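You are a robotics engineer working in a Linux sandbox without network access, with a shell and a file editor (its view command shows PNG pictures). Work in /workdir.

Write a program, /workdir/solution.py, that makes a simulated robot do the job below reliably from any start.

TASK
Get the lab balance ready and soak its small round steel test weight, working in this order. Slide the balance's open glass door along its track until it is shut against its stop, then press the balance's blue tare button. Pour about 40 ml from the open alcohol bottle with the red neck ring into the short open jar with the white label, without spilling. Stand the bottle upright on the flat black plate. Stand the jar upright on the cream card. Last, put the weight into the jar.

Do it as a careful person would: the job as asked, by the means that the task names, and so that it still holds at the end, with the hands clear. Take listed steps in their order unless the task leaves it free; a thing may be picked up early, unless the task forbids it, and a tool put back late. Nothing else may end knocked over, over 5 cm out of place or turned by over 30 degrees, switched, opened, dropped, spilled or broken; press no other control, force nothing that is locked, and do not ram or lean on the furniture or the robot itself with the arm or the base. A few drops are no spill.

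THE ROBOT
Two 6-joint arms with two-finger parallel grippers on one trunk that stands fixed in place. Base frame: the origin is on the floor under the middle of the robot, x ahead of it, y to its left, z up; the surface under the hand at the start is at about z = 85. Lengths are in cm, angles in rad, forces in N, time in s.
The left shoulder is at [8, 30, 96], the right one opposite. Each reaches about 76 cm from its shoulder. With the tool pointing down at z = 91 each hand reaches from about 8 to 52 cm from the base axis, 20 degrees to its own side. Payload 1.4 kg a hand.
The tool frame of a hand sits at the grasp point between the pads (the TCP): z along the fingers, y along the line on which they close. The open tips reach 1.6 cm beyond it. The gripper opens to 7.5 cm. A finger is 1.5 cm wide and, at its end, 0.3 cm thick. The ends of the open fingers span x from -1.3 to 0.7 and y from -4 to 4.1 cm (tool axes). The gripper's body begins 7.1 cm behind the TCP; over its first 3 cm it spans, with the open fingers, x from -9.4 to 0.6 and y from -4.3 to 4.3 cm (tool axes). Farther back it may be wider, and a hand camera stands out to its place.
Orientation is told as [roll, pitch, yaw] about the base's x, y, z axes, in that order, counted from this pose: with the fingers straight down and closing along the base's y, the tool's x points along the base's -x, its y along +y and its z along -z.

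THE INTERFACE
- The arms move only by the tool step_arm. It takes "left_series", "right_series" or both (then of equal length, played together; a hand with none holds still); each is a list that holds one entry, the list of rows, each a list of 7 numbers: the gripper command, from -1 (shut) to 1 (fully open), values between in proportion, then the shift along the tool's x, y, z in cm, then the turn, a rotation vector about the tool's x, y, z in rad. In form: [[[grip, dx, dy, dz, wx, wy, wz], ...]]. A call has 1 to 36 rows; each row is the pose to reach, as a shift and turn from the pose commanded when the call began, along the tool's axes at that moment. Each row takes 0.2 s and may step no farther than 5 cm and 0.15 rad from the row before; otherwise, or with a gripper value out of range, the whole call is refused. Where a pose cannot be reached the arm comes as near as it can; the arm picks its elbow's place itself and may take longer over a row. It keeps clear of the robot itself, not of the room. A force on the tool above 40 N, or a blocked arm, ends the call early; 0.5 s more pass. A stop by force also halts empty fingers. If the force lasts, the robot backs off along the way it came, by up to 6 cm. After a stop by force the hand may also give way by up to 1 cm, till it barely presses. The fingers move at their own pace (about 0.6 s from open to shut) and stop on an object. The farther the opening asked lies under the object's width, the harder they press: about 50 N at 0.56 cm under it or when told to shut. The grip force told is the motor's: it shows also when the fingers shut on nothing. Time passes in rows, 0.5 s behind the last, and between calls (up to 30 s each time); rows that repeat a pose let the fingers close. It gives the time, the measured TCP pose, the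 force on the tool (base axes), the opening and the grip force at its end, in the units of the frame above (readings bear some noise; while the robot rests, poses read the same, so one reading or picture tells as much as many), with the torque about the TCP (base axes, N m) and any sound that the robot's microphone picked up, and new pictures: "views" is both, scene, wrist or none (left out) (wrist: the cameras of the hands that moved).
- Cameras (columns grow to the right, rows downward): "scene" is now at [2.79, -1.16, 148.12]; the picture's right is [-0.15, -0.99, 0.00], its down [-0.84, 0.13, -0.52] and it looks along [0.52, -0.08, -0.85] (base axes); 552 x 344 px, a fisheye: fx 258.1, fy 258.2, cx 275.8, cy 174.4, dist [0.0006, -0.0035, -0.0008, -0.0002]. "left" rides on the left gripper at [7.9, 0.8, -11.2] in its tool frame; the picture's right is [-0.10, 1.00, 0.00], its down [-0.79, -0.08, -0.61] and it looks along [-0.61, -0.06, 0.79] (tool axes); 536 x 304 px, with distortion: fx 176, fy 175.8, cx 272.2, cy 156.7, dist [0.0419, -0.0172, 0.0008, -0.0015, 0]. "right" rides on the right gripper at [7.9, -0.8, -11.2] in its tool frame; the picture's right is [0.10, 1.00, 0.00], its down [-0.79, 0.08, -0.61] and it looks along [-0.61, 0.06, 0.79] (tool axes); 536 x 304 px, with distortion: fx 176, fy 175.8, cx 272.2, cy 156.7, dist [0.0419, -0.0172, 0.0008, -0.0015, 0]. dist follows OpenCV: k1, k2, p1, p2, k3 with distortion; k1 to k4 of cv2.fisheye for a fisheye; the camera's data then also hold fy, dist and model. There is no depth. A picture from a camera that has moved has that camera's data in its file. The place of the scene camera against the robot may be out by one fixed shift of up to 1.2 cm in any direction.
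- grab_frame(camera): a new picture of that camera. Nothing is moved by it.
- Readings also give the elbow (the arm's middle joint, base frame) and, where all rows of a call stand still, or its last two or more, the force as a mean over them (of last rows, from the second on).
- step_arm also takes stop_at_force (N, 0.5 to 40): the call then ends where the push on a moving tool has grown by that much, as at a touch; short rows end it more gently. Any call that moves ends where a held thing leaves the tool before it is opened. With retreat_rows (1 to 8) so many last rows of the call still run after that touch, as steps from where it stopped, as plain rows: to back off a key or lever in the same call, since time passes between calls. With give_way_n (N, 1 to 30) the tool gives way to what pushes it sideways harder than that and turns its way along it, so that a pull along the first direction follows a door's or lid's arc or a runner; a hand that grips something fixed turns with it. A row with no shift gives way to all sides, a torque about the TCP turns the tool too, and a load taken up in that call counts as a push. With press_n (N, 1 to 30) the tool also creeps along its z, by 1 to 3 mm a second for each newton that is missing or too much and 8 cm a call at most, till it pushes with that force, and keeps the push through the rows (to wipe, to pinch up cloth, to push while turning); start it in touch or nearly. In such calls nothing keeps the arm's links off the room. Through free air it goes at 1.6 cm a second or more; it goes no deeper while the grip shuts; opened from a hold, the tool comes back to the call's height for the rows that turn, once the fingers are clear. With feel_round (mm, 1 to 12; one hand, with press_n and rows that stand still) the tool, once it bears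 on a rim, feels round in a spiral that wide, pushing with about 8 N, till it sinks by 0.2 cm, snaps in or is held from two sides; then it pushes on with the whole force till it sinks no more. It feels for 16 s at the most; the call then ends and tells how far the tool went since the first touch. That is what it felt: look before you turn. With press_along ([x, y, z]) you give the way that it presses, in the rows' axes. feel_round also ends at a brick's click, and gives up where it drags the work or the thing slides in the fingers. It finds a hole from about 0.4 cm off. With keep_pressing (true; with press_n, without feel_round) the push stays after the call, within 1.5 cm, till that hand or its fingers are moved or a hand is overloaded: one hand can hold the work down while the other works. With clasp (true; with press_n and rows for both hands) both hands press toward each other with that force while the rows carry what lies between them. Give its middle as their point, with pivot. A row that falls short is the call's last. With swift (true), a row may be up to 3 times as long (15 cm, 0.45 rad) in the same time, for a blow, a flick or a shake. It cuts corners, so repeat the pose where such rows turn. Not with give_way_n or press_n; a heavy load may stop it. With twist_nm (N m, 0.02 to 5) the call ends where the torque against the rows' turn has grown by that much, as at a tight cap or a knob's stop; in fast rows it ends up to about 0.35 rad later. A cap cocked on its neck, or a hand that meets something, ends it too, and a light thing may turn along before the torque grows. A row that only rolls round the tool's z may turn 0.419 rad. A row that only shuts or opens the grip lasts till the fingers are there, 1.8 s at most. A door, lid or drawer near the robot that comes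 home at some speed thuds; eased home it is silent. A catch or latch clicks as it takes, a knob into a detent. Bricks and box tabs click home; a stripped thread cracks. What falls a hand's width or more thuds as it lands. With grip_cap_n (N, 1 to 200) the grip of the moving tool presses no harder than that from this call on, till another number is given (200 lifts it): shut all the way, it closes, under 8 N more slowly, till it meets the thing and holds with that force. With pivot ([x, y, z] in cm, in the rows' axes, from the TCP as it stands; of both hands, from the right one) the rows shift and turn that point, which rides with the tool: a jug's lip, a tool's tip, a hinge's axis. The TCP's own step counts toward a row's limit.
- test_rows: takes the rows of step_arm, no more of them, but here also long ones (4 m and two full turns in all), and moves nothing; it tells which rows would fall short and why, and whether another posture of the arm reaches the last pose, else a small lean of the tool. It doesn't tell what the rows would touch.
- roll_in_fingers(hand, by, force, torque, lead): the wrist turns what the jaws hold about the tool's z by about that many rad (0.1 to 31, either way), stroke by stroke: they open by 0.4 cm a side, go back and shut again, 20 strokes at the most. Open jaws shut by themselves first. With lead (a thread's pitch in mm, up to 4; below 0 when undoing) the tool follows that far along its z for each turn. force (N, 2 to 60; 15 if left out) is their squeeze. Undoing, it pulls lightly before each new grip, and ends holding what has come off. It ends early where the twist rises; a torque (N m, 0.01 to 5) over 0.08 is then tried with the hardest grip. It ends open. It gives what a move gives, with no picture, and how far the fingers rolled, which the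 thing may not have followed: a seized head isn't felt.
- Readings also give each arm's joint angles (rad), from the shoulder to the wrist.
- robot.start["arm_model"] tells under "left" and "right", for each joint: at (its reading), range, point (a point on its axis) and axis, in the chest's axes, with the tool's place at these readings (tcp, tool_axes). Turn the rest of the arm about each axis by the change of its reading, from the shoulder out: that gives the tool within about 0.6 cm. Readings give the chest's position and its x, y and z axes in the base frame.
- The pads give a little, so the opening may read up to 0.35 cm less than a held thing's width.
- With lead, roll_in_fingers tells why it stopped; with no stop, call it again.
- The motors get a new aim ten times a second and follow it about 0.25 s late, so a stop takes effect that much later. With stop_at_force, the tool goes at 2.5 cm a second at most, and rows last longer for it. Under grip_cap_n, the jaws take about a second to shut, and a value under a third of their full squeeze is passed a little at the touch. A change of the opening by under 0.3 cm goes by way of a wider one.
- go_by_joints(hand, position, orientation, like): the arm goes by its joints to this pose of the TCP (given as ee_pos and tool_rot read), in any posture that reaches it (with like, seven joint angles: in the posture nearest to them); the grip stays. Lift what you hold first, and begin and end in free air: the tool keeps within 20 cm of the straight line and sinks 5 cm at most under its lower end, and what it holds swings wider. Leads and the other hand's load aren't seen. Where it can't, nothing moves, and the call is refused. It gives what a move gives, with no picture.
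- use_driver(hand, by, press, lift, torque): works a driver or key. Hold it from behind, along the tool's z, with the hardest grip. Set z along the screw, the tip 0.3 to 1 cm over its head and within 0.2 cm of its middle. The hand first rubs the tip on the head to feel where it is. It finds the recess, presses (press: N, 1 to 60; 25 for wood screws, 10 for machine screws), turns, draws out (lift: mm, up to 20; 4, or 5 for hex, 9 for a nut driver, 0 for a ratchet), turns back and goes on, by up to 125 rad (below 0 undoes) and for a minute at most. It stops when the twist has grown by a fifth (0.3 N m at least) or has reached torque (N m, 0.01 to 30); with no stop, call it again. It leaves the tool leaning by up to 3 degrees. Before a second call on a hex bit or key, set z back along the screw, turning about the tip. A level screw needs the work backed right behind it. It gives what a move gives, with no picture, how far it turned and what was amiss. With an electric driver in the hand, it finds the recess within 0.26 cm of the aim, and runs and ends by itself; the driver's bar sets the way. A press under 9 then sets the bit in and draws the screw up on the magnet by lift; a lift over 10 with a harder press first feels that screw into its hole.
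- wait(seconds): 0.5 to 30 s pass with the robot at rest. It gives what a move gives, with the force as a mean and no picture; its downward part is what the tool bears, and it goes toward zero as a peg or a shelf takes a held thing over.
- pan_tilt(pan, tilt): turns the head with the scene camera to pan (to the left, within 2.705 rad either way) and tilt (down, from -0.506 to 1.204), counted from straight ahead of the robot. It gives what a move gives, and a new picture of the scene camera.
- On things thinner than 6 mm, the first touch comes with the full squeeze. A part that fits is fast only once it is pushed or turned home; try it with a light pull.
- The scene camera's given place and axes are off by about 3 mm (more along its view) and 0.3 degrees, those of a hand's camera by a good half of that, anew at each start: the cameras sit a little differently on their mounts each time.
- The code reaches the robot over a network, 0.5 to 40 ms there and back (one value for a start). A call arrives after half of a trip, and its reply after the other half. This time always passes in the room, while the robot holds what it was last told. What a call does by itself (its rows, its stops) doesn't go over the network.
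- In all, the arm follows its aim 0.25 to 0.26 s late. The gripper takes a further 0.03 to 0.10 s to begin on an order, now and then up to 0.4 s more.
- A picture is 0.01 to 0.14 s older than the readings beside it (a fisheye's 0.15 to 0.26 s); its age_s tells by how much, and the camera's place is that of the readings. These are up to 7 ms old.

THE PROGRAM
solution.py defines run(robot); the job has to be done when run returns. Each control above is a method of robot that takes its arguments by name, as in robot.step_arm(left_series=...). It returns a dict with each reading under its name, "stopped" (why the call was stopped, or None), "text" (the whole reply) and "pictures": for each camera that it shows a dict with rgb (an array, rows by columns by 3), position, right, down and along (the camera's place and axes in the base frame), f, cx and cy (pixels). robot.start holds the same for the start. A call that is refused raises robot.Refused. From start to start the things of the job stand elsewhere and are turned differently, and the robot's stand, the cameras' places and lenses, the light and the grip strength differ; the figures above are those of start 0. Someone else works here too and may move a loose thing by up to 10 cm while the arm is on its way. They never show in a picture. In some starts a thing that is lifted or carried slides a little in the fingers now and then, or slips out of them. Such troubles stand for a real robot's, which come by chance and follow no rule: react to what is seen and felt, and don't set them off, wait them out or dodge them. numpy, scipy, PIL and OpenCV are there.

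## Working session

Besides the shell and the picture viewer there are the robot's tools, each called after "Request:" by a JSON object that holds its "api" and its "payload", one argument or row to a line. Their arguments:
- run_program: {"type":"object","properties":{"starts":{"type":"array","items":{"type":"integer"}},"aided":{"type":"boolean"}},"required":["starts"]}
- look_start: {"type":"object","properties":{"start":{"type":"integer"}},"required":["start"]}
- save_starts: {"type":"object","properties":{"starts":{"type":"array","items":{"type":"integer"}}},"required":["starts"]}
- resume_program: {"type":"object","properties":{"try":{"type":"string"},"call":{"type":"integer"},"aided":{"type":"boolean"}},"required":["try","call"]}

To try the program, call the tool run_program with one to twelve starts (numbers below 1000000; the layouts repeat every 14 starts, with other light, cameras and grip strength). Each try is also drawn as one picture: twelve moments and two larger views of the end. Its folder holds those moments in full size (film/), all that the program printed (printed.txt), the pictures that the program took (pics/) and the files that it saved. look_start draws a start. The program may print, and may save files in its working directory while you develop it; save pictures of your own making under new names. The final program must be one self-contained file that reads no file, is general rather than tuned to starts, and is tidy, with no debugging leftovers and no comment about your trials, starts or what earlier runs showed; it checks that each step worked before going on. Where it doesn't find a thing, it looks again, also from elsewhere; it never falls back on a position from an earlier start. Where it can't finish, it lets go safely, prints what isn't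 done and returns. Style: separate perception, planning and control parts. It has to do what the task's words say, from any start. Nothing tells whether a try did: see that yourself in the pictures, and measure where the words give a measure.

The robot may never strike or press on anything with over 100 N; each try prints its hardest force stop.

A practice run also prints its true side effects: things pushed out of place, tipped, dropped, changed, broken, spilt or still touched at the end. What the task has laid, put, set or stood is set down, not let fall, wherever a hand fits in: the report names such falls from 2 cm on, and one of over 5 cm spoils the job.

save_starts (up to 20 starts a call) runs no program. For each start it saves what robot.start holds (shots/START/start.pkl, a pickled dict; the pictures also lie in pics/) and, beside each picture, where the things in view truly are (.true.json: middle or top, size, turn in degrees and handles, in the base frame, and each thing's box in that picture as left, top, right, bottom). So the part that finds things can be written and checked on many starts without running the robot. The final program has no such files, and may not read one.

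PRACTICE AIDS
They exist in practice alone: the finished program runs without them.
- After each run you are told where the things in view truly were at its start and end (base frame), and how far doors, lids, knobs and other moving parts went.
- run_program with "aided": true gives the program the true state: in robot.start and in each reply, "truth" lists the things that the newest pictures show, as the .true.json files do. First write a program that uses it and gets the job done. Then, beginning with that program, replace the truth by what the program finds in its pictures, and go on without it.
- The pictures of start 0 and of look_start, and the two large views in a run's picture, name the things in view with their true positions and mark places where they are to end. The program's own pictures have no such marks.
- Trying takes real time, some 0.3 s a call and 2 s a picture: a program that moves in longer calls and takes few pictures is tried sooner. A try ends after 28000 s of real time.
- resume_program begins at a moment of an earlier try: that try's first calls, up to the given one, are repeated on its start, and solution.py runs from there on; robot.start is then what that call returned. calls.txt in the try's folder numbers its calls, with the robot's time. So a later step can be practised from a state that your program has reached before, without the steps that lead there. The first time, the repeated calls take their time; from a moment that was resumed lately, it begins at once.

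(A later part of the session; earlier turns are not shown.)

```bash
cd /workdir; cat src/4_job.py
```

```text
# ======================================================================================
# The job
# ======================================================================================

class Dropped(Failed):
    """The held thing has left the fingers, or has slid down in them onto the bench."""


class Worker:
    """Looks, moves, takes and sets down, using the three parts above."""

    HEAD_TILT = 0.85
    EMPTY = 0.3
    CARRYING_STEP = 4.0

    def __init__(self, robot):
        self.link = Link(robot)
        chest = np.array(robot.start["chest position"])
        self.scene = Scene({side: Kinematics(robot.start["arm_model"][side], chest) for side in SIDES},
                           {side: self.link.pose(side) for side in SIDES})
        self.arms = {side: Arm(self.link, self.scene.arms[side]) for side in SIDES}
        self.pan, self.calibrated, self.newest = 0.0, set(), {}
        self.origin = self.last_hold = None

    @property
    def world(self):
        return World(self.scene)

    @property
    def planner(self):
        return Planner(self.world)

    def place(self, name):
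        return self.scene.thing(name).pose.p

    def hold(self, arm):
        """How this arm holds a thing, or None."""
        held = self.scene.held
        if held and held.side == arm.side:
            return Hold.of(held.name, self.scene.thing(held.name).pose, arm.pose)
        return None

    def check_hold(self):
        """Raise Dropped if the opening or the newest picture tells of a slip since the last check."""
        if self.scene.held:
            arm = self.arms[self.scene.held.side]
            hold = self.hold(arm)
            (opening, foot), self.last_hold = self.last_hold, (arm.opening, hold.foot)
            height = hold.height(arm.pose) if arm.pose.R[2] @ hold.axis > 0.93 else np.inf
            if (arm.opening < self.EMPTY or (opening - arm.opening > 0.4 and height < 4)
                    or (norm(hold.foot - foot) > 0.8 and height < 0.7)):
                raise Dropped(f"the {hold.name} slipped out of the fingers")

    def picture(self, source):
        self.check_hold()
        return Look(source, self.link.call("grab_frame", camera=source)["pictures"][source])

    def look(self, source):
        """Observe with a camera, unless that was done since the robot last moved."""
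        key = source, self.link.readings["time"]
        if key not in self.newest:
            self.newest = {key: self.picture(source)}
            self.scene.observe(self.newest[key])
            self.check_hold()
            self.scene.find_moved(self.newest[key])
        return self.newest[key]

    def head_pictures(self):
        """Pictures from the head's camera: straight at the bench first, then turned other ways."""
        for turn, tilt in ((0, 0), (-0.35, -0.1), (0.35, -0.1), (0, 0.2)):
            reply = self.link.call("pan_tilt", pan=self.pan + turn, tilt=self.HEAD_TILT + tilt)
            yield Look("scene", reply["pictures"]["scene"])

    def face_bench(self):
        if norm(np.array(self.link.readings["head pan, tilt"]) - (self.pan, self.HEAD_TILT)) > 0.05:
            self.link.call("pan_tilt", pan=self.pan, tilt=self.HEAD_TILT)

    def survey(self):
        """Take the hands up and out of the view, and find the things."""
        for arm in self.arms.values():
            start = level(arm.pose.p)
            arm.move(Pose(start + UP * (BENCH + 12.5), arm.pose.R),
                     Pose(start + (-10, 0, BENCH + 16), aim(0, 28 * DEG)), speed=18.0)
            arm.follow(sweep(arm.kinematics, arm.pose, parked(arm.kinematics)), speed=18.0)
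        self.pan = mat_bearing(next(self.head_pictures()).view)
        for look in self.head_pictures():
            self.scene.survey(look)
            if set(TEMPLATES) - set(self.scene.rests) <= {"beaker"}:
                break
        self.face_bench()
        if "balance" not in self.scene.rests:
            raise Failed("the balance cannot be found")

    def search(self, name):
        """Look for a thing all over the bench, with the head's camera and then with the hands'."""
        known = name in self.scene.rests
        around = self.place(name if known else "balance")
        for arm in self.arms.values():
            self.withdraw(arm, BENCH + 18)
        found = any(self.scene.find(look, name, around, radius)
                    for look in self.head_pictures() for radius in ((14.0, 35.0) if known else (80.0,)))
        self.face_bench()
        for arm in sorted(self.arms.values(), key=lambda arm: norm(arm.kinematics.base - around)):
            for pose in [] if found or self.hold(arm) else self.planner.lookouts(arm.side, around):
                self.travel(self.ready(arm.side), pose)
                look = self.look(arm.side)
                if self.scene.find(look, name, around, 25.0):
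                    return
        if not found:
            raise Failed(f"the {name} cannot be found")

    def confirm(self, name, arm=None):
        """Whether a thing is still in its place. If it is not, it is found anew."""
        if name not in self.scene.rests:
            self.search(name)
            return False
        before, looks = self.place(name), []
        for source in ([arm.side] if arm else []) + ["scene"]:
            looks.append(self.look(source))
            if looks[-1].seen[name]:
                break
        else:
            if arm and looks[0].seen[name] is False and self.scene.find(looks[0], name, before):
                self.scene.observe(looks[0])
            elif any(look.seen[name] is False for look in looks):
                self.search(name)
                return False
            else:
                self.scene.find(looks[-1], name, before, elsewhere=True)
        return norm(self.place(name) - before) < 1.5

    def inspect_weight(self):
        """See from near by whether the weight stands or lies, and which way."""
        for _ in range(3):
            plan = self.planner.near_look(self.place("weight"))
            if plan is None:
                raise Failed("the weight is out of reach")
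            arm = self.ready(plan.side)
            self.open_hand(arm, GRIPS["weight"][0])
            self.travel(arm, near_look_pose(self.place("weight"), plan.R))
            if self.scene.find(self.look(arm.side), "weight", self.place("weight"), 8.0):
                return
            self.search("weight")
        raise Failed("the weight cannot be seen from near by")

    def open_hand(self, arm, width):
        """Set the empty fingers to a width, drawing them back first if they would have little room."""
        if self.planner.room(arm.side, through(arm.pose, arm.pose), width).min() < 2 and width > arm.opening + 0.5:
            arm.move(self.planner.escape(arm.side, arm.pose, arm.opening), speed=8.0)
        arm.set_opening(width)

    def travel(self, arm, goal, watched=None, lowest=0.0):
        """Go to a pose by a free way; False if, seen from on the way, the watched thing has moved."""
        for _ in range(4):
            hold = self.hold(arm)
            path = self.planner.route(arm.side, arm.pose, goal, arm.opening, hold, lowest)
            if path is None:
                arm.move(self.planner.escape(arm.side, arm.pose, arm.opening, hold), speed=6.0)
                continue
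            to_go = lengths_along(path)[-1] - lengths_along(path)
            halts = [np.argmax(to_go < rest) for rest in (18, 8) if watched and to_go[0] > rest + 5]
            for first, last in zip([0] + halts, halts + [len(to_go)]):
                if first and not self.confirm(watched, arm):
                    return False
                part = at(path, slice(first, last + 1))
                arrived = self._carry(arm, part) if hold else arm.follow(part, 18.0, 0.7)
                if not arrived:
                    break
            if arrived or norm(arm.pose.p - goal.p) < 1.5:
                return True
        raise Failed(f"the {arm.side} hand cannot get to where it is needed")

    def _carry(self, arm, path):
        """Follow a path with a thing; a vessel goes in short steps, lest it slide down and be dragged unseen."""
        gone = lengths_along(path)
        steps = 1 if self.scene.held.name == "weight" else int(gone[-1] / self.CARRYING_STEP) + 1
        halts = sorted(set(np.searchsorted(gone, np.arange(1, steps) * gone[-1] / steps)) - {len(gone) - 1})
        for first, last in zip([0] + halts, halts + [len(gone)]):
            if first:
                self.look(arm.side)
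            arrived = arm.follow(at(path, slice(first, last + 1)), 8.0, 0.45)
            self.check_hold()
            if not arrived:
                return False
        return True

    def align(self, arm, goal, watched=None, tolerance=0.2):
        """Bring the tool to goal() by turns of moving and looking; False if the watched thing has moved."""
        for _ in range(3):
            arm.settle(goal(), 0.7 * tolerance, tries=3)
            if not watched:
                self.look(arm.side)
            elif not self.confirm(watched, arm):
                return False
            if norm(arm.pose.p - goal().p) < tolerance:
                break
        return norm(arm.pose.p - goal().p) < 3 * tolerance

    def _over_origin(self, arm, height):
        """The pose that has the held thing so high over the spot from which it was taken."""
        hold, (spot, R) = self.hold(arm), self.origin
        return hold.over(spot + height * UP, R if hold.name == "weight" else hold.upright(bearing(R[:, 2])))

    def withdraw(self, arm, lowest=0.0):
        """Take an arm out of the way: to where it waits, or with a thing to where that was taken."""
        goal = self._over_origin(arm, CARRYING_HEIGHT) if self.hold(arm) else parked(arm.kinematics)
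        if norm(arm.pose.p - goal.p) + 10 * norm(rotvec(arm.pose.R @ goal.R.T)) > 3:
            self.travel(arm, goal, lowest=0.0 if self.hold(arm) else lowest)

    def ready(self, side):
        """The arm of this side, with the other out of its way and its errors known."""
        arm = self.arms[side]
        for other in self.arms.values():
            if other is not arm and not self.hold(other):
                self.withdraw(other)
        if side not in self.calibrated:
            good = 0
            for pose in self.planner.lookouts(side, self.place("balance")):
                self.travel(arm, pose)
                good += self.scene.calibrate(self.picture(side))
                if good == 2:
                    break
            if not good:
                raise Failed(f"the {side} hand's camera does not show the things where they should be")
            self.calibrated.add(side)
        return arm

    def holding(self, name, *uses):
        """The arm that holds a thing, which is picked up first if need be, in a way that suits these uses."""
        for attempt in range(9):
            if self.scene.held:
                return self.arms[self.scene.held.side]
            if name == "weight" and (attempt or name in self.scene.handled):
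                self.inspect_weight()
            else:
                self.confirm(name)
            toppled = lies(self.scene.thing(name).pose)
            grasp = None if toppled else self.planner.take(name, uses)
            remedy = None if grasp else Planner.righting if toppled else Planner.fetching
            grasp = grasp or self.planner.take(name, [remedy])
            if grasp is None:
                raise Failed(f"no hand can take the {name} in a way that serves")
            arm = self.ready(grasp.side)
            self.open_hand(arm, GRIPS[name][0])
            if self.travel(arm, shifted(grasp.near, self.place(name) - grasp.foot), name):
                self._grip(arm, name, grasp)
            if remedy and self.scene.held:
                self._resettle(arm, remedy)
        raise Failed(f"the {name} could not be picked up")

    def _resettle(self, arm, remedy):
        """Set the held thing down as remedy(planner, side, hold) plans, so that it can be taken in a better way."""
        plan = remedy(self.planner, arm.side, self.hold(arm))
        if plan is not None:
            self.origin = Pose(plan.spot, plan.R)
        self.empty_hands()

    def _grip(self, arm, name, grasp):
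        """Slide the fingers round a thing, shut them and lift it; the hand goes back if that fails."""
        def goal(share):
            return shifted(between(grasp.near, grasp.pose, share), self.place(name) - grasp.foot)

        if not self.align(arm, partial(goal, 0), name, 0.4):
            return
        near = goal(0)
        if all(self.align(arm, partial(goal, share), name) for share in (0.5, 1)) and self._shut_on(arm, name):
            self.origin = Pose(level(self.place(name)) + BENCH * UP, arm.pose.R)
            self.scene.take(arm.side, name)
            self.last_hold = arm.opening, self.hold(arm).foot
            arm.move(shifted(arm.pose, CARRYING_HEIGHT * UP), speed=4.0, force=UP * LOADS[name])
            self.look(arm.side)
        elif norm(arm.pose.p - near.p) < 12:
            arm.move(near, speed=6.0)

    def _shut_on(self, arm, name):
        """Shut the fingers on a thing; False, with the fingers open again, if they do not stop at its width."""
        toppled = lies(self.scene.thing(name).pose)
        for _ in range(3):
            arm.set_opening(0, grip_cap_n=SQUEEZES[name])
            miss = arm.opening - (2 * SHAPES[name].radius if toppled else WIDTHS[name])
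            if -0.8 < miss < 0.45:
                return True
            arm.set_opening(GRIPS[name][0])
            if name != "weight" or toppled or miss < 0:
                break
            # The tips have met the weight's body instead of its head.
            arm.move(shifted(arm.pose, 0.25 * UP), speed=2.0)
        return False

    def set_down(self, arm, pose):
        """Lower the held thing, which pose(height) has so high over its place; let go and draw the hand back."""
        name = self.scene.held.name
        self.align(arm, partial(pose, 0.7), tolerance=0.25)
        for depth in (0.2, 0.6, 1.2):
            arm.move(pose(-depth), speed=2.0, force=(0, 0, 0))
            self.look(arm.side)
            if arm.pose.p[2] < pose(0.3).p[2]:
                break
        self.scene.release(0.25, self.hold(arm).height(pose(0)))
        arm.move(arm.pose, fresh=True)
        arm.set_opening(GRIPS[name][0])
        arm.move(backed_off(name, shifted(arm.pose, 0.2 * UP)), speed=5.0)

    def empty_hands(self):
        """Put what is held back where it was taken."""
        self.check_hold()
        if self.scene.held:
            arm = self.arms[self.scene.held.side]
            self.withdraw(arm)
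            self.set_down(arm, partial(self._over_origin, arm))

    def recover(self):
        """After a slip: let go of the thing, draw the hand back and find the thing again."""
        arm, name = self.arms[self.scene.held.side], self.scene.held.name
        self.scene.release(1.5)
        if arm.opening > self.EMPTY:
            arm.move(arm.pose, force=(0, 0, 0), fresh=True)
            arm.set_opening(GRIPS[name][0])
        clear = shifted(arm.pose, 6 * UP) if name == "weight" else backed_off(name, arm.pose)
        for _ in range(3):
            if arm.move(clear, speed=5.0, force=(0, 0, 0), fresh=True):
                break
        self.search(name)

    def persist(self, step):
        """Do a step, beginning it anew after each slip."""
        for _ in range(5):
            try:
                return step()
            except Dropped:
                self.recover()
        raise Failed("things keep slipping out of the fingers")

    def stand_down(self):
        """Set down what is held, and take both hands clear of the bench."""
        self.empty_hands()
        for arm in self.arms.values():
            self.withdraw(arm)


class Job(Worker):
    """The steps of the task. Each checks its result, tries again if need be, and raises Failed at last."""

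    def shut_door(self):
        for _ in range(4):
            plan = self.planner.door()
            if plan is None:
                raise Failed("no hand reaches the door's knob")
            arm = self.ready(plan.side)
            if self._push_door(arm, plan.R):
                return
        raise Failed("the door does not stay shut")

    def _push_door(self, arm, R):
        def pose(behind, out):
            """Behind the knob as it stands now."""
            return behind_knob(self.world.balance, R, self.world.balance.gap + behind, out)

        def at_stop(short, out=0.0):
            return behind_knob(self.world.balance, R, short, out)

        arm.set_opening(3.0)
        self.travel(arm, pose(1.2, 6))
        self.align(arm, partial(pose, 1.2, 5), tolerance=0.6)
        self.align(arm, partial(pose, 1.2, 2.5), tolerance=0.3)
        arm.set_opening(0)
        self.align(arm, partial(pose, 1.2, 0))
        along = self.world.balance.axes[:, 0]
        if self.world.balance.gap > 2.5:
            arm.move(at_stop(2.0), speed=4.0)
            self.scene.expect_gap((at_stop(0).p - arm.pose.p) @ along, 0.4)
            self.look(arm.side)
        arm.move(at_stop(0.8), speed=1.0)
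        arm.move(at_stop(-0.2), speed=0.35)
        arm.move(at_stop(-0.2), speed=0.4, force=2.5 * along)
        short = (at_stop(0).p - arm.pose.p) @ along
        stopped = abs(short) < 0.7
        self.scene.expect_gap(0, 0.3 if stopped else 3.0)
        arm.move(at_stop(short + 0.3), speed=3.0, force=(0, 0, 0), fresh=True)
        arm.move(at_stop(short + 1.0, 0.2), at_stop(short + 1.2, 5), speed=5.0)
        arm.set_opening(3.0)
        for source in (arm.side, "scene"):
            if self.look(source).seen.get("knob"):
                return stopped and self.world.balance.gap < 0.4
        self.scene.expect_gap(Balance.TRACK / 2, 3.0)
        self.withdraw(arm)
        return self.look("scene").seen.get("knob") and self.world.balance.gap < 0.4

    def tare(self):
        for force in (4.5, 5.5, 6.5, 8.0):
            plan = self.planner.button()
            if plan is None:
                raise Failed("no hand reaches the tare button")
            if self._press_button(self.ready(plan.side), plan.R, force):
                return
        raise Failed("the tare button does not click")

    def _press_button(self, arm, R, force):
        def pose(height):
            return over_button(self.world.balance, R, height)

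        normal = self.world.balance.axes @ Balance.PANEL_NORMAL
        arm.set_opening(3.0)
        self.travel(arm, pose(4))
        self.align(arm, partial(pose, 4), tolerance=0.6)
        self.align(arm, partial(pose, 2), tolerance=0.25)
        arm.set_opening(0)
        aligned, clicks = self.align(arm, partial(pose, 0.9), tolerance=0.17), self.link.clicks
        if aligned:
            arm.move(pose(-0.2), speed=1.5)
            arm.move(pose(-0.2), speed=2.0, force=-force * normal)
            arm.move(pose(0.3), speed=4.0, force=(0, 0, 0), fresh=True)
        arm.move(pose(4), speed=6.0)
        return self.link.clicks > clicks

    def pour(self):
        self.confirm("jar")
        self.confirm("plate")
        for _ in range(6):
            arm = self.holding("bottle", Planner.pour, Planner.placing)
            hold = self.hold(arm)
            plan = self._holds_well(arm, hold) and self.planner.pour(arm.side, hold)
            if not plan:
                self.empty_hands()
            elif self.travel(arm, plan.pose(hold, self.place("jar"), 0.0), "jar"):
                poured, jar = self._pour_out(arm, plan, hold)
                if self._tilt() > 10 * DEG:
                    self._tip(arm, plan, jar, 0.0, 0.5)
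                if poured:
                    return
        raise Failed("the bottle's lip could not be brought over the jar")

    def _holds_well(self, arm, planned):
        """Whether the fingers still have the bottle by its belly, about as it was planned for."""
        hold = self.hold(arm)
        return (arm.opening > WIDTHS["bottle"] - 0.6 and -hold.foot @ hold.axis < 9.6
                and norm(hold.foot - planned.foot) < 1.2)

    def _tilt(self):
        return np.arccos(self.scene.thing("bottle").pose.R[2, 2].clip(-1, 1))

    def _tip(self, arm, plan, jar, tilt, spin):
        path = plan.pose(self.hold(arm), jar, np.linspace(self._tilt(), tilt, 16))
        arm.follow(blended(arm.pose, path), 6.0, spin)

    def _pour_out(self, arm, plan, planned):
        """Tip the bottle until it can keep no more than is to stay in it. Tells whether it did, and over what place."""
        def pose(tilt):
            return plan.pose(self.hold(arm), self.place("jar"), tilt)

        for tilt, tolerance in ((0, 0.8), (35, 0.6), (55, 0.35), (71, 0.2)):
            jar = self.place("jar")
            self._tip(arm, plan, jar, tilt * DEG, 0.35)
            if not (self.align(arm, partial(pose, tilt * DEG), "jar", tolerance) and self._holds_well(arm, planned)):
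                return False, jar
        goal = FIRST_DROP + AMOUNT / POURED_PER_TILT
        for _ in range(6):
            self._tip(arm, plan, self.place("jar"), min(goal, max(self._tilt() + 3 * DEG, FIRST_DROP + 2 * DEG)), 0.05)
            self.look(arm.side)
            if self._tilt() > goal - 0.3 * DEG:
                self.link.call("wait", seconds=4.0)
                self.look(arm.side)
                if self._tilt() > goal - 0.5 * DEG:
                    break
        poured = (self._tilt() - FIRST_DROP) * POURED_PER_TILT
        if abs(poured - AMOUNT) > 10:
            print(f"About {poured:.0f} ml were poured, not {AMOUNT:.0f}.")
        return True, self.place("jar")

    def stand(self, name):
        """Stand a thing on the middle of its support."""
        support = SUPPORTS[name]
        for _ in range(6):
            self.confirm(support)
            if not self.scene.held and self.confirm(name) and self._stands(name):
                return
            arm = self.holding(name, Planner.placing)
            plan = self.planner.placing(arm.side, self.hold(arm))
            if plan is None:
                self.empty_hands()
                continue

            def pose(height):
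                return self.hold(arm).standing(self.world.top(support) + height * UP, plan.heading)

            above = partial(pose, CARRYING_HEIGHT)
            if self.travel(arm, above(), support) and self.align(arm, above, support, 0.4):
                self.set_down(arm, pose)
                if self.confirm(name, arm) and self._stands(name):
                    return
        raise Failed(f"the {name} does not stand on the {support}")

    def _stands(self, name):
        off = within(self.scene.thing(SUPPORTS[name]).pose, self.place(name))[:2]
        return (abs(off) < np.array(FLATS[SUPPORTS[name]][:2]) / 2 - SHAPES[name].radius + 0.8).all()

    def soak(self):
        for _ in range(5):
            if not self._stands("jar"):
                self.empty_hands()
                self.stand("jar")
            arm = self.holding("weight", Planner.dipping)
            plan = self.planner.dipping(arm.side, self.hold(arm))
            if plan is None:
                self.empty_hands()
            elif self._dip(arm, plan):
                return
        raise Failed("the weight could not be lowered into the jar")

    def _dip(self, arm, plan):
        """Carry the weight low to the jar, lift it over the rim, lower it as far as the fingers fit, and let go."""
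        def pose(share):
            return between(*plan.poses(self.hold(arm), self.place("jar")), share)

        beside = self.hold(arm).over(self.place("jar") - 7 * unit(level(plan.R[:, 2])) + CARRYING_HEIGHT * UP, plan.R)
        if self.planner.room(arm.side, through(beside, beside), arm.opening, self.hold(arm)).min() > 1.5:
            if not (self.travel(arm, beside, "jar") and self.confirm("jar", arm)):
                return False
        self.travel(arm, pose(0))
        above = pose(0)
        try:
            inside = all(self.align(arm, partial(pose, share), "jar", 0.18) for share in (0, 0.25, 0.65, 1))
        except Dropped:
            # From over the mouth, it can only have fallen into the jar.
            inside = norm(level(self.place("weight") - self.place("jar"))) < 1
            if not inside:
                raise
        if inside:
            self._let_go_in_jar(arm)
        if norm(level(arm.pose.p - above.p)) < 3:
            arm.move(Pose(level(arm.pose.p) + UP * above.p[2], arm.pose.R), speed=4.0)
        return inside

    def _let_go_in_jar(self, arm):
        """Open no wider than needed and shut again, so that the fingers do not catch in the mouth."""
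        self.scene.forget("weight")
        for wider in (0.4, 0.7, 1.0):
            arm.set_opening(WIDTHS["weight"] + wider)
            arm.set_opening(0)
            if arm.opening < self.EMPTY:
                return
        raise Failed("the weight sticks to the fingers")

    def review(self):
        """With the hands clear, see that the bottle and the jar are still where they belong."""
        self.stand_down()
        for name in SUPPORTS:
            self.confirm(name)
            if not self._stands(name):
                self.stand(name)


def run(robot):
    job = Job(robot)
    steps = [("find the things", job.survey), ("shut the door", job.shut_door), ("tare the balance", job.tare),
             ("pour the alcohol", job.pour), ("stand the bottle on the plate", partial(job.stand, "bottle")),
             ("stand the jar on the card", partial(job.stand, "jar")), ("put the weight into the jar", job.soak),
             ("check the result", job.review)]
    try:
        while steps:
            job.persist(steps[0][1])
            steps.pop(0)
    except Exception as failure:
        print(f"Stopped, as {failure}. Not done: {'; '.join(name for name, _ in steps)}.")
    try:
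        job.persist(job.stand_down)
    except Exception as failure:
        print(f"The hands may not be clear, as {failure}.")
```

```bash
cd /workdir; cat src/0_base.py src/3_control.py; cat dev/logwrap.py
```

```text
"""Shut the balance's door, tare it, pour alcohol into the jar, stand both away and soak the weight.

The file has four parts: perception, planning, control, and the job that ties them together.
Lengths are in cm, angles in rad, forces in N and volumes in ml; places are in the base frame.
"""
from collections import namedtuple
from functools import partial
from itertools import product

import cv2
import numpy as np
from scipy import ndimage
from scipy.spatial import ConvexHull
from scipy.spatial.transform import Rotation

DEG = np.pi / 180
UP = np.array([0.0, 0.0, 1.0])
BENCH = 85.0
SIDES = ("left", "right")


class Failed(Exception):
    """A step could not be done."""


# ======================================================================================
# Shapes of the things
# ======================================================================================

class Round:
    """A turned shape, given by (radius, height) pairs from its foot to its top."""

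    def __init__(self, *profile):
        self.profile = np.array(profile, float)
        self.radius = self.profile[:, 0].max()
        self.height = self.profile[-1, 1]

    def radius_at(self, height):
        return np.interp(height, self.profile[:, 1], self.profile[:, 0])


SHAPES = {
    "bottle": Round((2.68, 0), (3.1, 0.34), (3.1, 9.55), (2.66, 10.1), (1.67, 10.9), (1.67, 12.8)),
    "jar": Round((2.5, 0), (2.8, 0.4), (2.8, 6.55), (2.5, 7.2), (2.35, 7.7), (2.35, 8.8)),
    "beaker": Round((3.5, 0), (3.5, 9.0), (3.8, 9.5)),
    "weight": Round((1.2, 0), (1.2, 2.43), (0.9, 2.59), (0.4, 2.6), (0.4, 3.1), (0.74, 3.23), (0.74, 3.47), (0.5, 3.6)),
}
FLATS = {"plate": (9.2, 6.2, 0.3), "card": (10.5, 7.4, 0.03)}
SUPPORTS = {"bottle": "plate", "jar": "card"}
LOADS = {"bottle": 1.5, "jar": 1.0, "weight": 1.0}
SQUEEZES = {"bottle": 30.0, "jar": 20.0, "weight": 15.0}
WIDTHS = {"bottle": 6.2, "jar": 5.6, "weight": 1.5}
LIP_RADIUS = 1.5
MOUTH_RADIUS = 2.15
WEIGHT_HEAD, WEIGHT_MIDDLE = 3.3, 1.5
# The tilt at which the alcohol reaches the bottle's lip, and how much runs out with each further rad.
FIRST_DROP, POURED_PER_TILT = 76.6 * DEG, 7.8 / DEG
AMOUNT = 40.0


class Balance:
    """The balance at a place. Its own axes point to its front, out of its door, and up."""

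    BUTTON = np.array([9.37, 6.02, 6.2])
    PANEL_NORMAL = np.array([0.38, 0.0, 0.925])
    KNOB_SHUT = np.array([3.0, 11.9, 19.7])
    TRACK = 10.8

    def __init__(self, x, y, yaw, gap=TRACK):
        self.origin = np.array([x, y, BENCH])
        self.yaw = yaw
        self.axes = rot(UP * yaw)
        self.gap = gap

    def place(self, local):
        return self.origin + np.asarray(local) @ self.axes.T

    def local(self, points):
        return (points - self.origin) @ self.axes

    def knob(self, gap=None):
        return self.place(self.KNOB_SHUT - [self.gap if gap is None else gap, 0, 0])


# ======================================================================================
# Poses and paths
# ======================================================================================

Pose = namedtuple("Pose", "p R")
FINGERS_DOWN = np.diag([-1.0, 1.0, -1.0])


def norm(v):
    return np.linalg.norm(v, axis=-1)


def unit(v):
    return v / norm(v)[..., None]


def level(v):
    """The horizontal part of a vector."""
    return v * np.array([1.0, 1.0, 0.0])


def compass(heading):
    return np.array([np.cos(heading), np.sin(heading), 0.0])


def bearing(v):
    return np.arctan2(v[1], v[0])


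def wrap(angle):
    return (angle + np.pi) % (2 * np.pi) - np.pi


def rot(vector):
    return Rotation.from_rotvec(vector).as_matrix()


def rotvec(matrix):
    return Rotation.from_matrix(matrix).as_rotvec()


def swing(a, b):
    """The least rotation that takes the direction a to the direction b."""
    axis = np.cross(a, b)
    return rot(axis / max(norm(axis), 1e-9) * np.arctan2(norm(axis), a @ b))


def aim(heading, lean, roll=0.0):
    """Tool axes with the fingers raised from straight down by lean, toward heading, and rolled."""
    return rot(UP * heading) @ rot([0, -lean, 0]) @ FINGERS_DOWN @ rot(UP * roll)


def carried(pose, local):
    """Points that are given in a pose's own axes, in the base frame."""
    return pose.p + local @ pose.R.T


def within(pose, points):
    """Points of the base frame in a pose's own axes."""
    return (points - pose.p) @ pose.R


def joined(outer, inner):
    return Pose(carried(outer, inner.p), outer.R @ inner.R)


def relative(outer, pose):
    return Pose(within(outer, pose.p), outer.R.T @ pose.R)


def shifted(pose, by):
    return Pose(pose.p + by, pose.R)


def through(*poses, spacing=1.5, turn=0.08):
    """A path (a Pose of arrays) along straight lines through these poses."""
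    points, axes = [poses[0].p[None]], [poses[0].R[None]]
    for a, b in zip(poses, poses[1:]):
        w = rotvec(b.R @ a.R.T)
        count = int(max(1, np.ceil(norm(b.p - a.p) / spacing), np.ceil(norm(w) / turn)))
        s = np.arange(1, count + 1)[:, None] / count
        points.append(a.p + s * (b.p - a.p))
        axes.append(rot(s * w) @ a.R)
    return Pose(np.concatenate(points), np.concatenate(axes))


def between(a, b, share):
    return Pose(a.p + share * (b.p - a.p), b.R)


def blended(start, path):
    """A path bent so that it begins at start."""
    rest = np.linspace(1, 0, len(path.p))[:, None] ** 2
    return Pose(path.p + rest * (start.p - path.p[0]), rot(rest * rotvec(start.R @ path.R[0].T)) @ path.R)


def at(path, index):
    return Pose(path.p[index], path.R[index])


def lies(thing):
    """Whether a thing with this pose is on its side."""
    return thing.R[2, 2] < 0.5


def lengths_along(path):
    return np.r_[0, np.cumsum(norm(np.diff(path.p, axis=0)))]


def circle(radius, height, count=24):
    a = np.arange(count) * 2 * np.pi / count
    return np.stack([radius * np.cos(a), radius * np.sin(a), np.full(count, height)], -1)


def lattice(xs, ys, zs):
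    return np.array(list(product(xs, ys, zs)), float)


# ======================================================================================
# Control
# ======================================================================================

class Link:
    """The robot's calls, with the newest readings kept and the clicks that were heard counted."""

    def __init__(self, robot):
        self.robot, self.readings, self.clicks = robot, robot.start, 0

    def call(self, tool, **arguments):
        try:
            reply = getattr(self.robot, tool)(**arguments)
        except self.robot.Refused as refusal:
            raise Failed(f"the robot refused {tool}: {refusal}")
        if "left_ee_pos" in reply:
            self.readings = reply
        self.clicks += "click" in reply["text"]
        return reply

    def pose(self, side):
        R = Rotation.from_euler("xyz", self.readings[side + "_tool_rot"]).as_matrix() @ FINGERS_DOWN
        return Pose(np.array(self.readings[side + "_ee_pos"], float), R)


def paced(path, speed, spin, extra=0.0):
    """Split a path, counted extra cm longer, into calls of poses 0.2 s apart that start and end gently."""
    turns = rotvec(path.R[1:] @ np.swapaxes(path.R[:-1], 1, 2))
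    rows = np.maximum((norm(np.diff(path.p, axis=0)) + extra / len(turns)) / speed, norm(turns) / spin) / 0.2
    rows = np.r_[0, np.cumsum(rows + 1e-6)]
    ends = np.linspace(0, rows[-1], int(rows[-1] / 27) + 2)
    for low, high in zip(ends, ends[1:]):
        count = int(np.ceil(high - low)) + 2
        pace = np.r_[np.minimum(np.minimum(np.arange(count) + 1, count - np.arange(count)), 3), 0]
        index = np.interp(low + (high - low) * np.cumsum(pace) / pace.sum(), rows, np.arange(len(rows)))
        whole = np.minimum(index.astype(int), len(turns) - 1)
        part = (index - whole)[:, None]
        yield Pose(path.p[whole] + part * (path.p[whole + 1] - path.p[whole]),
                   rot(part * turns[whole]) @ path.R[whole])


class Arm:
    """Moves one arm to true poses. Its joints are springs with friction, so the commands lead them."""

    STIFFNESS = np.array([8000, 8000, 8000, 1000, 1000, 1000.0])
    PLAY = np.array([0.24, 0.2, 0.3, 0.42, 0.34, 0.27]) * DEG
    MOST_TRIM = np.array([0.7, 1.2, 1.2, 2.0, 1.0, 1.0]) * DEG

    def __init__(self, link, true):
        self.link, self.true, self.side, self.kinematics = link, true, true.side, true.kinematics
        self.command, self.grip, self.force = true.reading, 1.0, np.zeros(3)

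    @property
    def pose(self):
        return self.true.tool().pose

    @property
    def opening(self):
        return self.true.opening

    def _lead(self, q, force):
        """By how much the joints' commands must lead for the tool to exert this force."""
        tool, points, axes = self.kinematics.forward(q)
        return np.cross(axes, tool.p - points) @ force / self.STIFFNESS

    def _play(self, q):
        """By how much the commands must lead for the joints to move; the shoulder's friction grows with its load."""
        reach = norm(level(carried(self.kinematics.forward(q)[0], TrueArm.HAND_MIDDLE) - self.kinematics.base))
        return self.PLAY + np.eye(6)[1] * 0.019 * DEG * max(reach - self.kinematics.shoulder[0] - 22, 0)

    def _led(self, reading, lead):
        """The command that is ahead of a reading by these joint angles."""
        q = self.kinematics.joints(reading)
        led = np.clip(q + lead, *(self.kinematics.limits.T + [[0.02], [-0.02]]))
        plain, ahead = self.kinematics.forward(q)[0], self.kinematics.forward(led)[0]
        return Pose(reading.p + ahead.p - plain.p, ahead.R @ plain.R.T @ reading.R)

    def _trim(self):
        """How far the joints' commands are ahead of their readings, beyond what the force needs."""
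        q = self.kinematics.joints(self.true.reading)
        return self.kinematics.joints(self.command) - q - self._lead(q, self.force)

    def _send(self, poses, **options):
        """Play commanded poses; False if the robot ended the call early."""
        steps = through(self.command, *poses, spacing=4.8, turn=0.145)
        for first in range(1, len(steps.p), 36):
            part, (p, R) = at(steps, slice(first, first + 36)), self.command
            rows = np.c_[np.full(len(part.p), self.grip), (part.p - p) @ R, rotvec(R.T @ part.R)]
            reply = self.link.call("step_arm", **{self.side + "_series": [rows.tolist()]}, **options)
            ended = reply["stopped"] or "out of reach" in reply["text"]
            if ended:
                self.link.call("wait", seconds=0.6)
            self.true.note(self.link.pose(self.side), self.link.readings[self.side + "_opening"])
            if ended:
                self.command, self.force = self.true.reading, np.zeros(3)
                return False
            self.command = at(part, -1)
        return True

    def follow(self, path, speed=15.0, spin=0.6, force=None, fresh=False):
        """Move along a path, the tool's push changing to force on the way. fresh forgets the trim."""
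        force = self.force if force is None else np.array(force, float)
        for poses in paced(path, speed, spin, norm(force - self.force) / 1.5):
            q, trim = self.kinematics.joints(self.true.reading), self._trim()
            most = self._play(q)
            play = np.clip(trim, -most, most)
            trim = np.clip(0 if fresh else 0.8 * (trim - play), -self.MOST_TRIM, self.MOST_TRIM)
            commands = []
            for p, R, push in zip(poses.p, poses.R, np.linspace(self.force, force, len(poses.p) + 1)[1:]):
                reading = self.true.reading_for(Pose(p, R))
                goal = self.kinematics.joints(reading)
                most = self._play(goal)
                play, q = np.clip(play + 6 * (goal - q), -most, most), goal
                commands.append(self._led(reading, play + trim + self._lead(q, push)))
            self.force = force
            if not self._send(commands):
                return False
        return True

    def move(self, *poses, **how):
        return self.follow(through(self.pose, *poses), **how)

    def settle(self, goal, tolerance=0.15, tries=4):
        """In free air, correct until the tool is at goal; gives the distance that is left."""
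        for _ in range(tries):
            if norm(self.pose.p - goal.p) < tolerance and norm(rotvec(self.pose.R @ goal.R.T)) < tolerance * 4 * DEG:
                break
            self.move(goal, speed=5.0, spin=0.3)
        return norm(self.pose.p - goal.p)

    def set_opening(self, width, **options):
        grip = float(np.clip(2 * width / OPEN - 1, -1, 1))
        if grip > self.grip and norm(rotvec(self.command.R @ self.true.reading.R.T)) > 2 * DEG:
            # A strained arm would spring when the fingers open.
            self.force = np.zeros(3)
            self._send([self.true.reading] * 3)
        if grip != self.grip:
            self.grip = grip
            self._send([self.command] * 4, **options)




# ---- dev logging
import pickle as _pickle, traceback as _tb, time as _time, sys as _sys
LOG, TXT, _Q, _JOB = [], [], {}, []
np.set_printoptions(precision=2, suppress=True, linewidth=250)
_NAMES = {'bottle': 'alcohol bottle', 'jar': 'nozzle tip jar', 'beaker': 'lab beaker', 'weight': 'test weight', 'plate': 'black shim plate', 'card': 'lot card'}
def _tag():
    f, names = _sys._getframe(1), []
    while f:
        if isinstance(f.f_locals.get('self'), Worker) and not f.f_code.co_name.startswith('<') and f.f_code.co_name not in ('picture', 'look', '_w', '_p', 'persist'):
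            names.append(f.f_code.co_name + ':%d' % f.f_lineno * (len(names) < 9 and f.f_code.co_name in ('_push_door', '_press_button', '_grip', 'set_down', '_pour_out', '_dip', 'stand')))
        f = f.f_back
    return '/'.join(names[::-1])
def say(*a):
    TXT.append('%3d ' % (len(LOG) - 1) + ' '.join(str(np.round(x, 2)) if isinstance(x, (np.ndarray, float)) else str(x) for x in a))
def _pack(reply):
    r = dict(reply)
    r['pictures'] = {k: dict(p, rgb=None, png=cv2.imencode('.png', p['rgb'])[1]) for k, p in (reply.get('pictures') or {}).items()}
    return r
_call = Link.call
def _logged(self, tool, **arguments):
    reply = _call(self, tool, **arguments)
    LOG.append((_tag(), _pack(reply), {'tool': tool, 'args': arguments}))
    extra = [l for l in reply.get('text', '').split('\n') if l and not l.startswith(('left', 'right', 'time', 'chest', 'head pan', 'truth', 'taken', 'stops so far'))]
    if extra or reply.get('stopped'):
        say('!!', LOG[-1][0], reply.get('stopped'), [e[:200] for e in extra]); 'click' in TXT[-1] or print(TXT[-1][:200])
    return reply
Link.call = _logged
_match = Scene._match
def _m(self, look, name, loose=0):
    r = _match(self, look, name, loose); _Q[name] = (r[0].quality, r[0].shown); return r
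Scene._match = _m
EVENTS, _DEPTH = [], [0]
_init = Look.__init__
def _i(self, source, picture):
    _init(self, source, picture); self.index = len(LOG) - 1
Look.__init__ = _i
def _record(cls, name):
    old = getattr(cls, name)
    def _w(self, *a, **k):
        if not _DEPTH[0]:
            EVENTS.append((len(LOG) - 1, getattr(self, 'side', None), name, [('look', x.index) if isinstance(x, Look) else ('pose', tuple(x)) if isinstance(x, Pose) else ('', x) for x in a], k))
        _DEPTH[0] += 1
        try: return old(self, *a, **k)
        finally: _DEPTH[0] -= 1
    setattr(cls, name, _w)
_record(TrueArm, 'note')
for _n in ('survey', 'observe', 'calibrate', 'find', 'find_moved', 'take', 'release', 'expect_gap', 'forget'): _record(Scene, _n)
_observe = Scene.observe
def _o(self, look):
    _Q.clear(); i = look.index; reply = LOG[i][1]
    before = {k: a.tool().pose for k, a in self.arms.items()}
    _observe(self, look)
    reply['est'] = dict(camera=tuple(self.camera(look).pose), things={n: tuple(self.thing(n).pose) for n in list(self.rests) + ['knob', 'button']},
                        tools={k: tuple(a.tool().pose) for k, a in self.arms.items()}, seen=dict(look.seen), belief=self.belief.copy(), held=self.held and (self.held.side, self.held.name, tuple(self.held.pose)),
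                        rests={n: tuple(p) for n, p in self.rests.items()}, opening={k: a.opening for k, a in self.arms.items()})
    s = ' '.join('%s%s%02d' % (n[:3], {True: '+', False: '!', None: '?'}[look.seen.get(n, True)], q * 100) for n, (q, sh) in _Q.items() if sh > 0.15)
    if look.source in SIDES:
        a, b = self.arms[look.source].tool().pose, before[look.source]
        s += ' | d %.2f %.1f' % (norm(a.p - b.p), norm(rotvec(a.R @ b.R.T)) / DEG)
    T = {t['name']: t for t in reply.get('truth', [])}
    if self.held:
        pose = self.thing(self.held.name).pose; t = T.get(_NAMES[self.held.name])
        s += ' | tilt %.1f z %.2f' % (np.arccos(min(pose.R[2, 2], 1)) / DEG, pose.p[2] - BENCH)
        if t: s += ' true %s err %s' % (t['tilt'], carried(pose, UP * SHAPES[self.held.name].height / 2) - t['centre'])
    if T:
        s += ' | ' + ' '.join('%s%s' % (n[:3], (self.thing(n).pose.p[:2] - T[_NAMES[n]]['centre'][:2]).round(1)) for n in self.resting() if look.seen.get(n) and _NAMES.get(n) in T and n != 'beaker')
    if 'door' in LOG[i][0]: s += ' gap %.2f %s' % (self.belief['gap'][0], T.get('lab balance side door', {}).get('now', ''))
    if 'tare' in LOG[i][0]: s += ' button %s' % T.get('lab balance tare button', {}).get('now', '')
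    say(LOG[i][0], look.source[0].upper(), s)
Scene.observe = _o
_find = Scene.find
def _f(self, look, name, *a, **k):
    old = self.thing(name).pose.p if name in self.rests else None
    r = _find(self, look, name, *a, **k)
    if name != 'beaker' or r: say('  find', name, look.source, r, old, self.thing(name).pose.p if r else '', self.rests[name].p[2] if r else '', np.array(_Q.get(name, 0)))
    if r and old is not None and norm(old - self.thing(name).pose.p) > 1.5: print(TXT[-1])
    return r
Scene.find = _f
def _wrap(cls, name, show):
    old = getattr(cls, name)
    def _w(self, *a, **k):
        r = old(self, *a, **k); show(self, r, *a); return r
    setattr(cls, name, _w)
_wrap(Worker, 'align', lambda s, r, arm, goal, *a: say('  align', r, arm.pose.p - goal().p, rotvec(arm.pose.R @ goal().R.T) / DEG))
_wrap(Worker, 'recover', lambda *a: print('recovered'))
_wrap(Planner, 'take', lambda s, g, name, *a: g and say('  TAKE', name, g.side, g.score, 'head', bearing(g.pose.R[:, 2]) / DEG, 'lean', np.arccos(-g.pose.R[2, 2]) / DEG))
_wrap(Worker, 'inspect_weight', lambda s, r: (say('  INSPECT', lies(s.scene.thing('weight').pose), s.scene.belief['weight'] / (1, 1, DEG), [(t['centre'], t['yaw'], t['tilt']) for t in LOG[-1][1].get('truth', []) if t['name'] == 'test weight']), print(TXT[-1])))
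_wrap(Planner, 'door', lambda s, g: g and say('  DOOR', g.side, g.score, (bearing(g.R[:, 2]) - s.world.balance.yaw) / DEG + 90, np.arccos(-g.R[2, 2]) / DEG))
_wrap(Planner, 'button', lambda s, g: g and say('  BUTTON', g.side, g.score, bearing(g.R[:, 2]) / DEG, np.arccos(-g.R[2, 2]) / DEG, np.arcsin(g.R[2, 1]) / DEG))
_wrap(Job, '_pour_out', lambda s, r, arm, g, h: (say('  POUR', r, g.score, g.heading / DEG, bearing(g.way) / DEG, g.lift, 'tilt', s._tilt() / DEG), print(TXT[-1])))
_wrap(Job, '_push_door', lambda s, r, *a: (say('  door', r), r or print(TXT[-1])))
_wrap(Job, '_press_button', lambda s, r, *a: (say('  press', r), r or print(TXT[-1])))
_persist = Worker.persist
def _p(self, step):
    try: return _persist(self, step)
    except Failed: raise
    except Exception: print(_tb.format_exc()[-1000:]); raise
Worker.persist = _p
_run = run
def run(robot):
    LOG.clear(); TXT.clear(); EVENTS.clear(); LOG.append(('start', _pack(robot.start), None)); t = _time.process_time()
    try:
        _run(robot)
    except Exception:
        print(_tb.format_exc()[-1200:])
    finally:
        print('calls', len(LOG) - 1, 'pics', sum(len(r['pictures']) for _, r, _ in LOG), 'cpu %.0f' % (_time.process_time() - t))
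        LOG[0][1]['events'] = EVENTS; _pickle.dump(LOG, open('log.pkl', 'wb')); open('log.txt', 'w').write('\n'.join(TXT) + '\n')
```

```bash
cd /workdir/runs; for s in 110 113; do echo == $s; grep -n -B14 -A4 "recover" 031_start$s/log.txt | head -40 | cut -c1-200; done
```

```text
== 110
== 113
```

```bash
cd /workdir/runs; for s in 120 121; do echo == $s; grep -n -B14 -A4 "recover" 031_start$s/log.txt | head -50 | cut -c1-200; done; ls 031_start120
```

```text
== 120
== 121
calls.txt
film
film.png
log.pkl
log.txt
pics
printed.txt
solution.py
```

```bash
cd /workdir/runs; for s in 110:200 113:183 121:199; do r=${s%:*}; c=${s#*:}; echo == $r; awk -v c=$c '$1>=c-22 && $1<=c+2' 031_start$r/log.txt | cut -c1-200; done
```

```text
== 110
178 stand:2288/holding/travel/confirm L fin+91 jar+60 wei+84 car+95 bal+83 pla+86 bot+76 bea+88 | d 0.06 0.0
180 stand:2288/holding/_grip:2074/align/confirm L fin+91 jar+71 wei+73 car+94 bal?82 pla+92 bot+74 bea?80 | d 0.11 0.1
180   align True [ 0.21  0.01 -0.03] [-0.2  -0.26  0.14]
182 stand:2288/holding/_grip:2077/align/confirm L fin+90 jar+67 wei+74 car+96 bal?79 pla+88 bot+77 bea+83 | d 0.07 0.0
182   align True [0.08 0.08 0.02] [ 0.26 -0.27 -0.02]
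186 stand:2288/holding/_grip:2077/align/confirm L fin+93 jar+61 wei+69 car+95 pla+92 bot+74 bea+84 | d 0.06 0.0
186   align True [ 0.05 -0.18 -0.02] [-0.14 -0.08 -0.35]
189 stand:2288/holding/_grip:2082 L jar+61 wei+74 car+96 bal?88 pla+94 bot+73 bea+90 | d 0.13 0.0 | tilt 0.2 z 1.88
191 stand:2298/travel/_carry L jar+63 wei+93 car+98 bal+81 pla+88 bot+76 bea+88 | d 0.05 0.0 | tilt 0.6 z 2.73
193 stand:2298/travel/_carry L jar+63 car+98 bal+88 pla+90 bot+76 bea+94 | d 0.04 0.0 | tilt 0.2 z 2.20
195 stand:2298/travel/confirm L jar+53 car+99 pla+92 bot+75 bal+89 bea+87 | d 0.04 0.1 | tilt 1.7 z -0.04
200   find jar scene True [57.74  3.65 85.  ] [58.26  3.52 85.  ] 0.0 [0.7 1. ]
201 stand:2285/confirm S car+93 jar+71 bot+60 pla+86 wei+77 bal+94 bea+73 but+91 kno+79
201   TAKE jar left 5.0 head -26.83 lean 50.0
== 113
164 stand:2288/holding/_grip:2077/align/confirm R fin+88 car+99 jar+60 wei+74 bal?96 | d 0.02 0.0
168 stand:2288/holding/_grip:2077/align/confirm R fin+87 car+99 jar+59 wei+76 bal?94 | d 0.11 0.0
168   align True [-0.11  0.02 -0.15] [-0.06 -0.04  0.04]
172 stand:2288/holding/_grip:2077/align/confirm R fin+92 car?99 jar+54 wei+77 bal?91 | d 0.14 0.0
172   align True [ 0.04 -0.02  0.19] [-0.08  0.14  0.03]
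175 stand:2288/holding/_grip:2082 R jar+57 wei+73 bal?94 | d 0.04 0.0 | tilt 0.4 z 1.94
177 stand:2298/travel/_carry R jar+59 car+99 wei+76 bal+92 | d 0.18 0.1 | tilt 0.0 z 2.09
183   find jar scene True [51.5  11.06 85.  ] [52.65 11.74 85.  ] 0.0 [0.61 1.  ]
184 stand:2285/confirm S car+76 jar+62 bot+62 pla+89 wei+78 bal+93 bea+54 but+90 kno+73
184   TAKE jar left 5.0 head -21.4 lean 50.0
== 121
179 stand:2288/holding/_grip:2074/align/confirm L fin+95 jar+63 wei+79 car+96 pla+93 bot+83 bal?76 bea+63 | d 0.04 0.0
179   align True [ 0.02  0.04 -0.04] [-0.03 -0.07  0.11]
182 stand:2288/holding/_grip:2077/align/confirm L fin+95 jar+66 wei+72 car+98 pla+91 bot+80 bal?77 bea+59 | d 0.10 0.1
182   align True [ 0.04  0.06 -0.16] [0.01 0.04 0.24]
185 stand:2288/holding/_grip:2077/align/confirm L fin+96 jar+55 wei+78 car+99 pla+94 bot+74 bal?75 bea+83 | d 0.04 0.0
185   align True [0.08 0.02 0.  ] [ 0.03 -0.05  0.13]
188 stand:2288/holding/_grip:2082 L jar+59 wei+73 car+98 pla+94 bot+78 bal?83 bea+72 | d 0.10 0.0 | tilt 0.3 z 2.04
190 stand:2298/travel/_carry L jar+59 car+97 wei+80 pla+89 bot+80 bal+78 bea+63 | d 0.10 0.0 | tilt 0.6 z 2.54
192 stand:2298/travel/_carry L jar+57 car+97 pla+96 bot+85 bal+89 bea+60 | d 0.04 0.0 | tilt 0.2 z 2.22
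194 stand:2298/travel/_carry L jar+56 car?61 pla+97 bot+80 bal+84 bea+65 | d 0.01 0.0 | tilt 0.7 z -0.01
199   find jar scene True [47.25 11.64 85.  ] [47.46 11.51 85.  ] 0.0 [0.62 1.  ]
200 stand:2285/confirm S car!61 jar+62 bot+62 pla+87 wei+71 bal+89 bea+72 but+89 kno+69
200   find card scene True [45.8   9.53 85.  ] [45.21  9.33 85.  ] 0.0 [0.83 0.74]
200   TAKE jar left 5.0 head -23.97 lean 50.0
```

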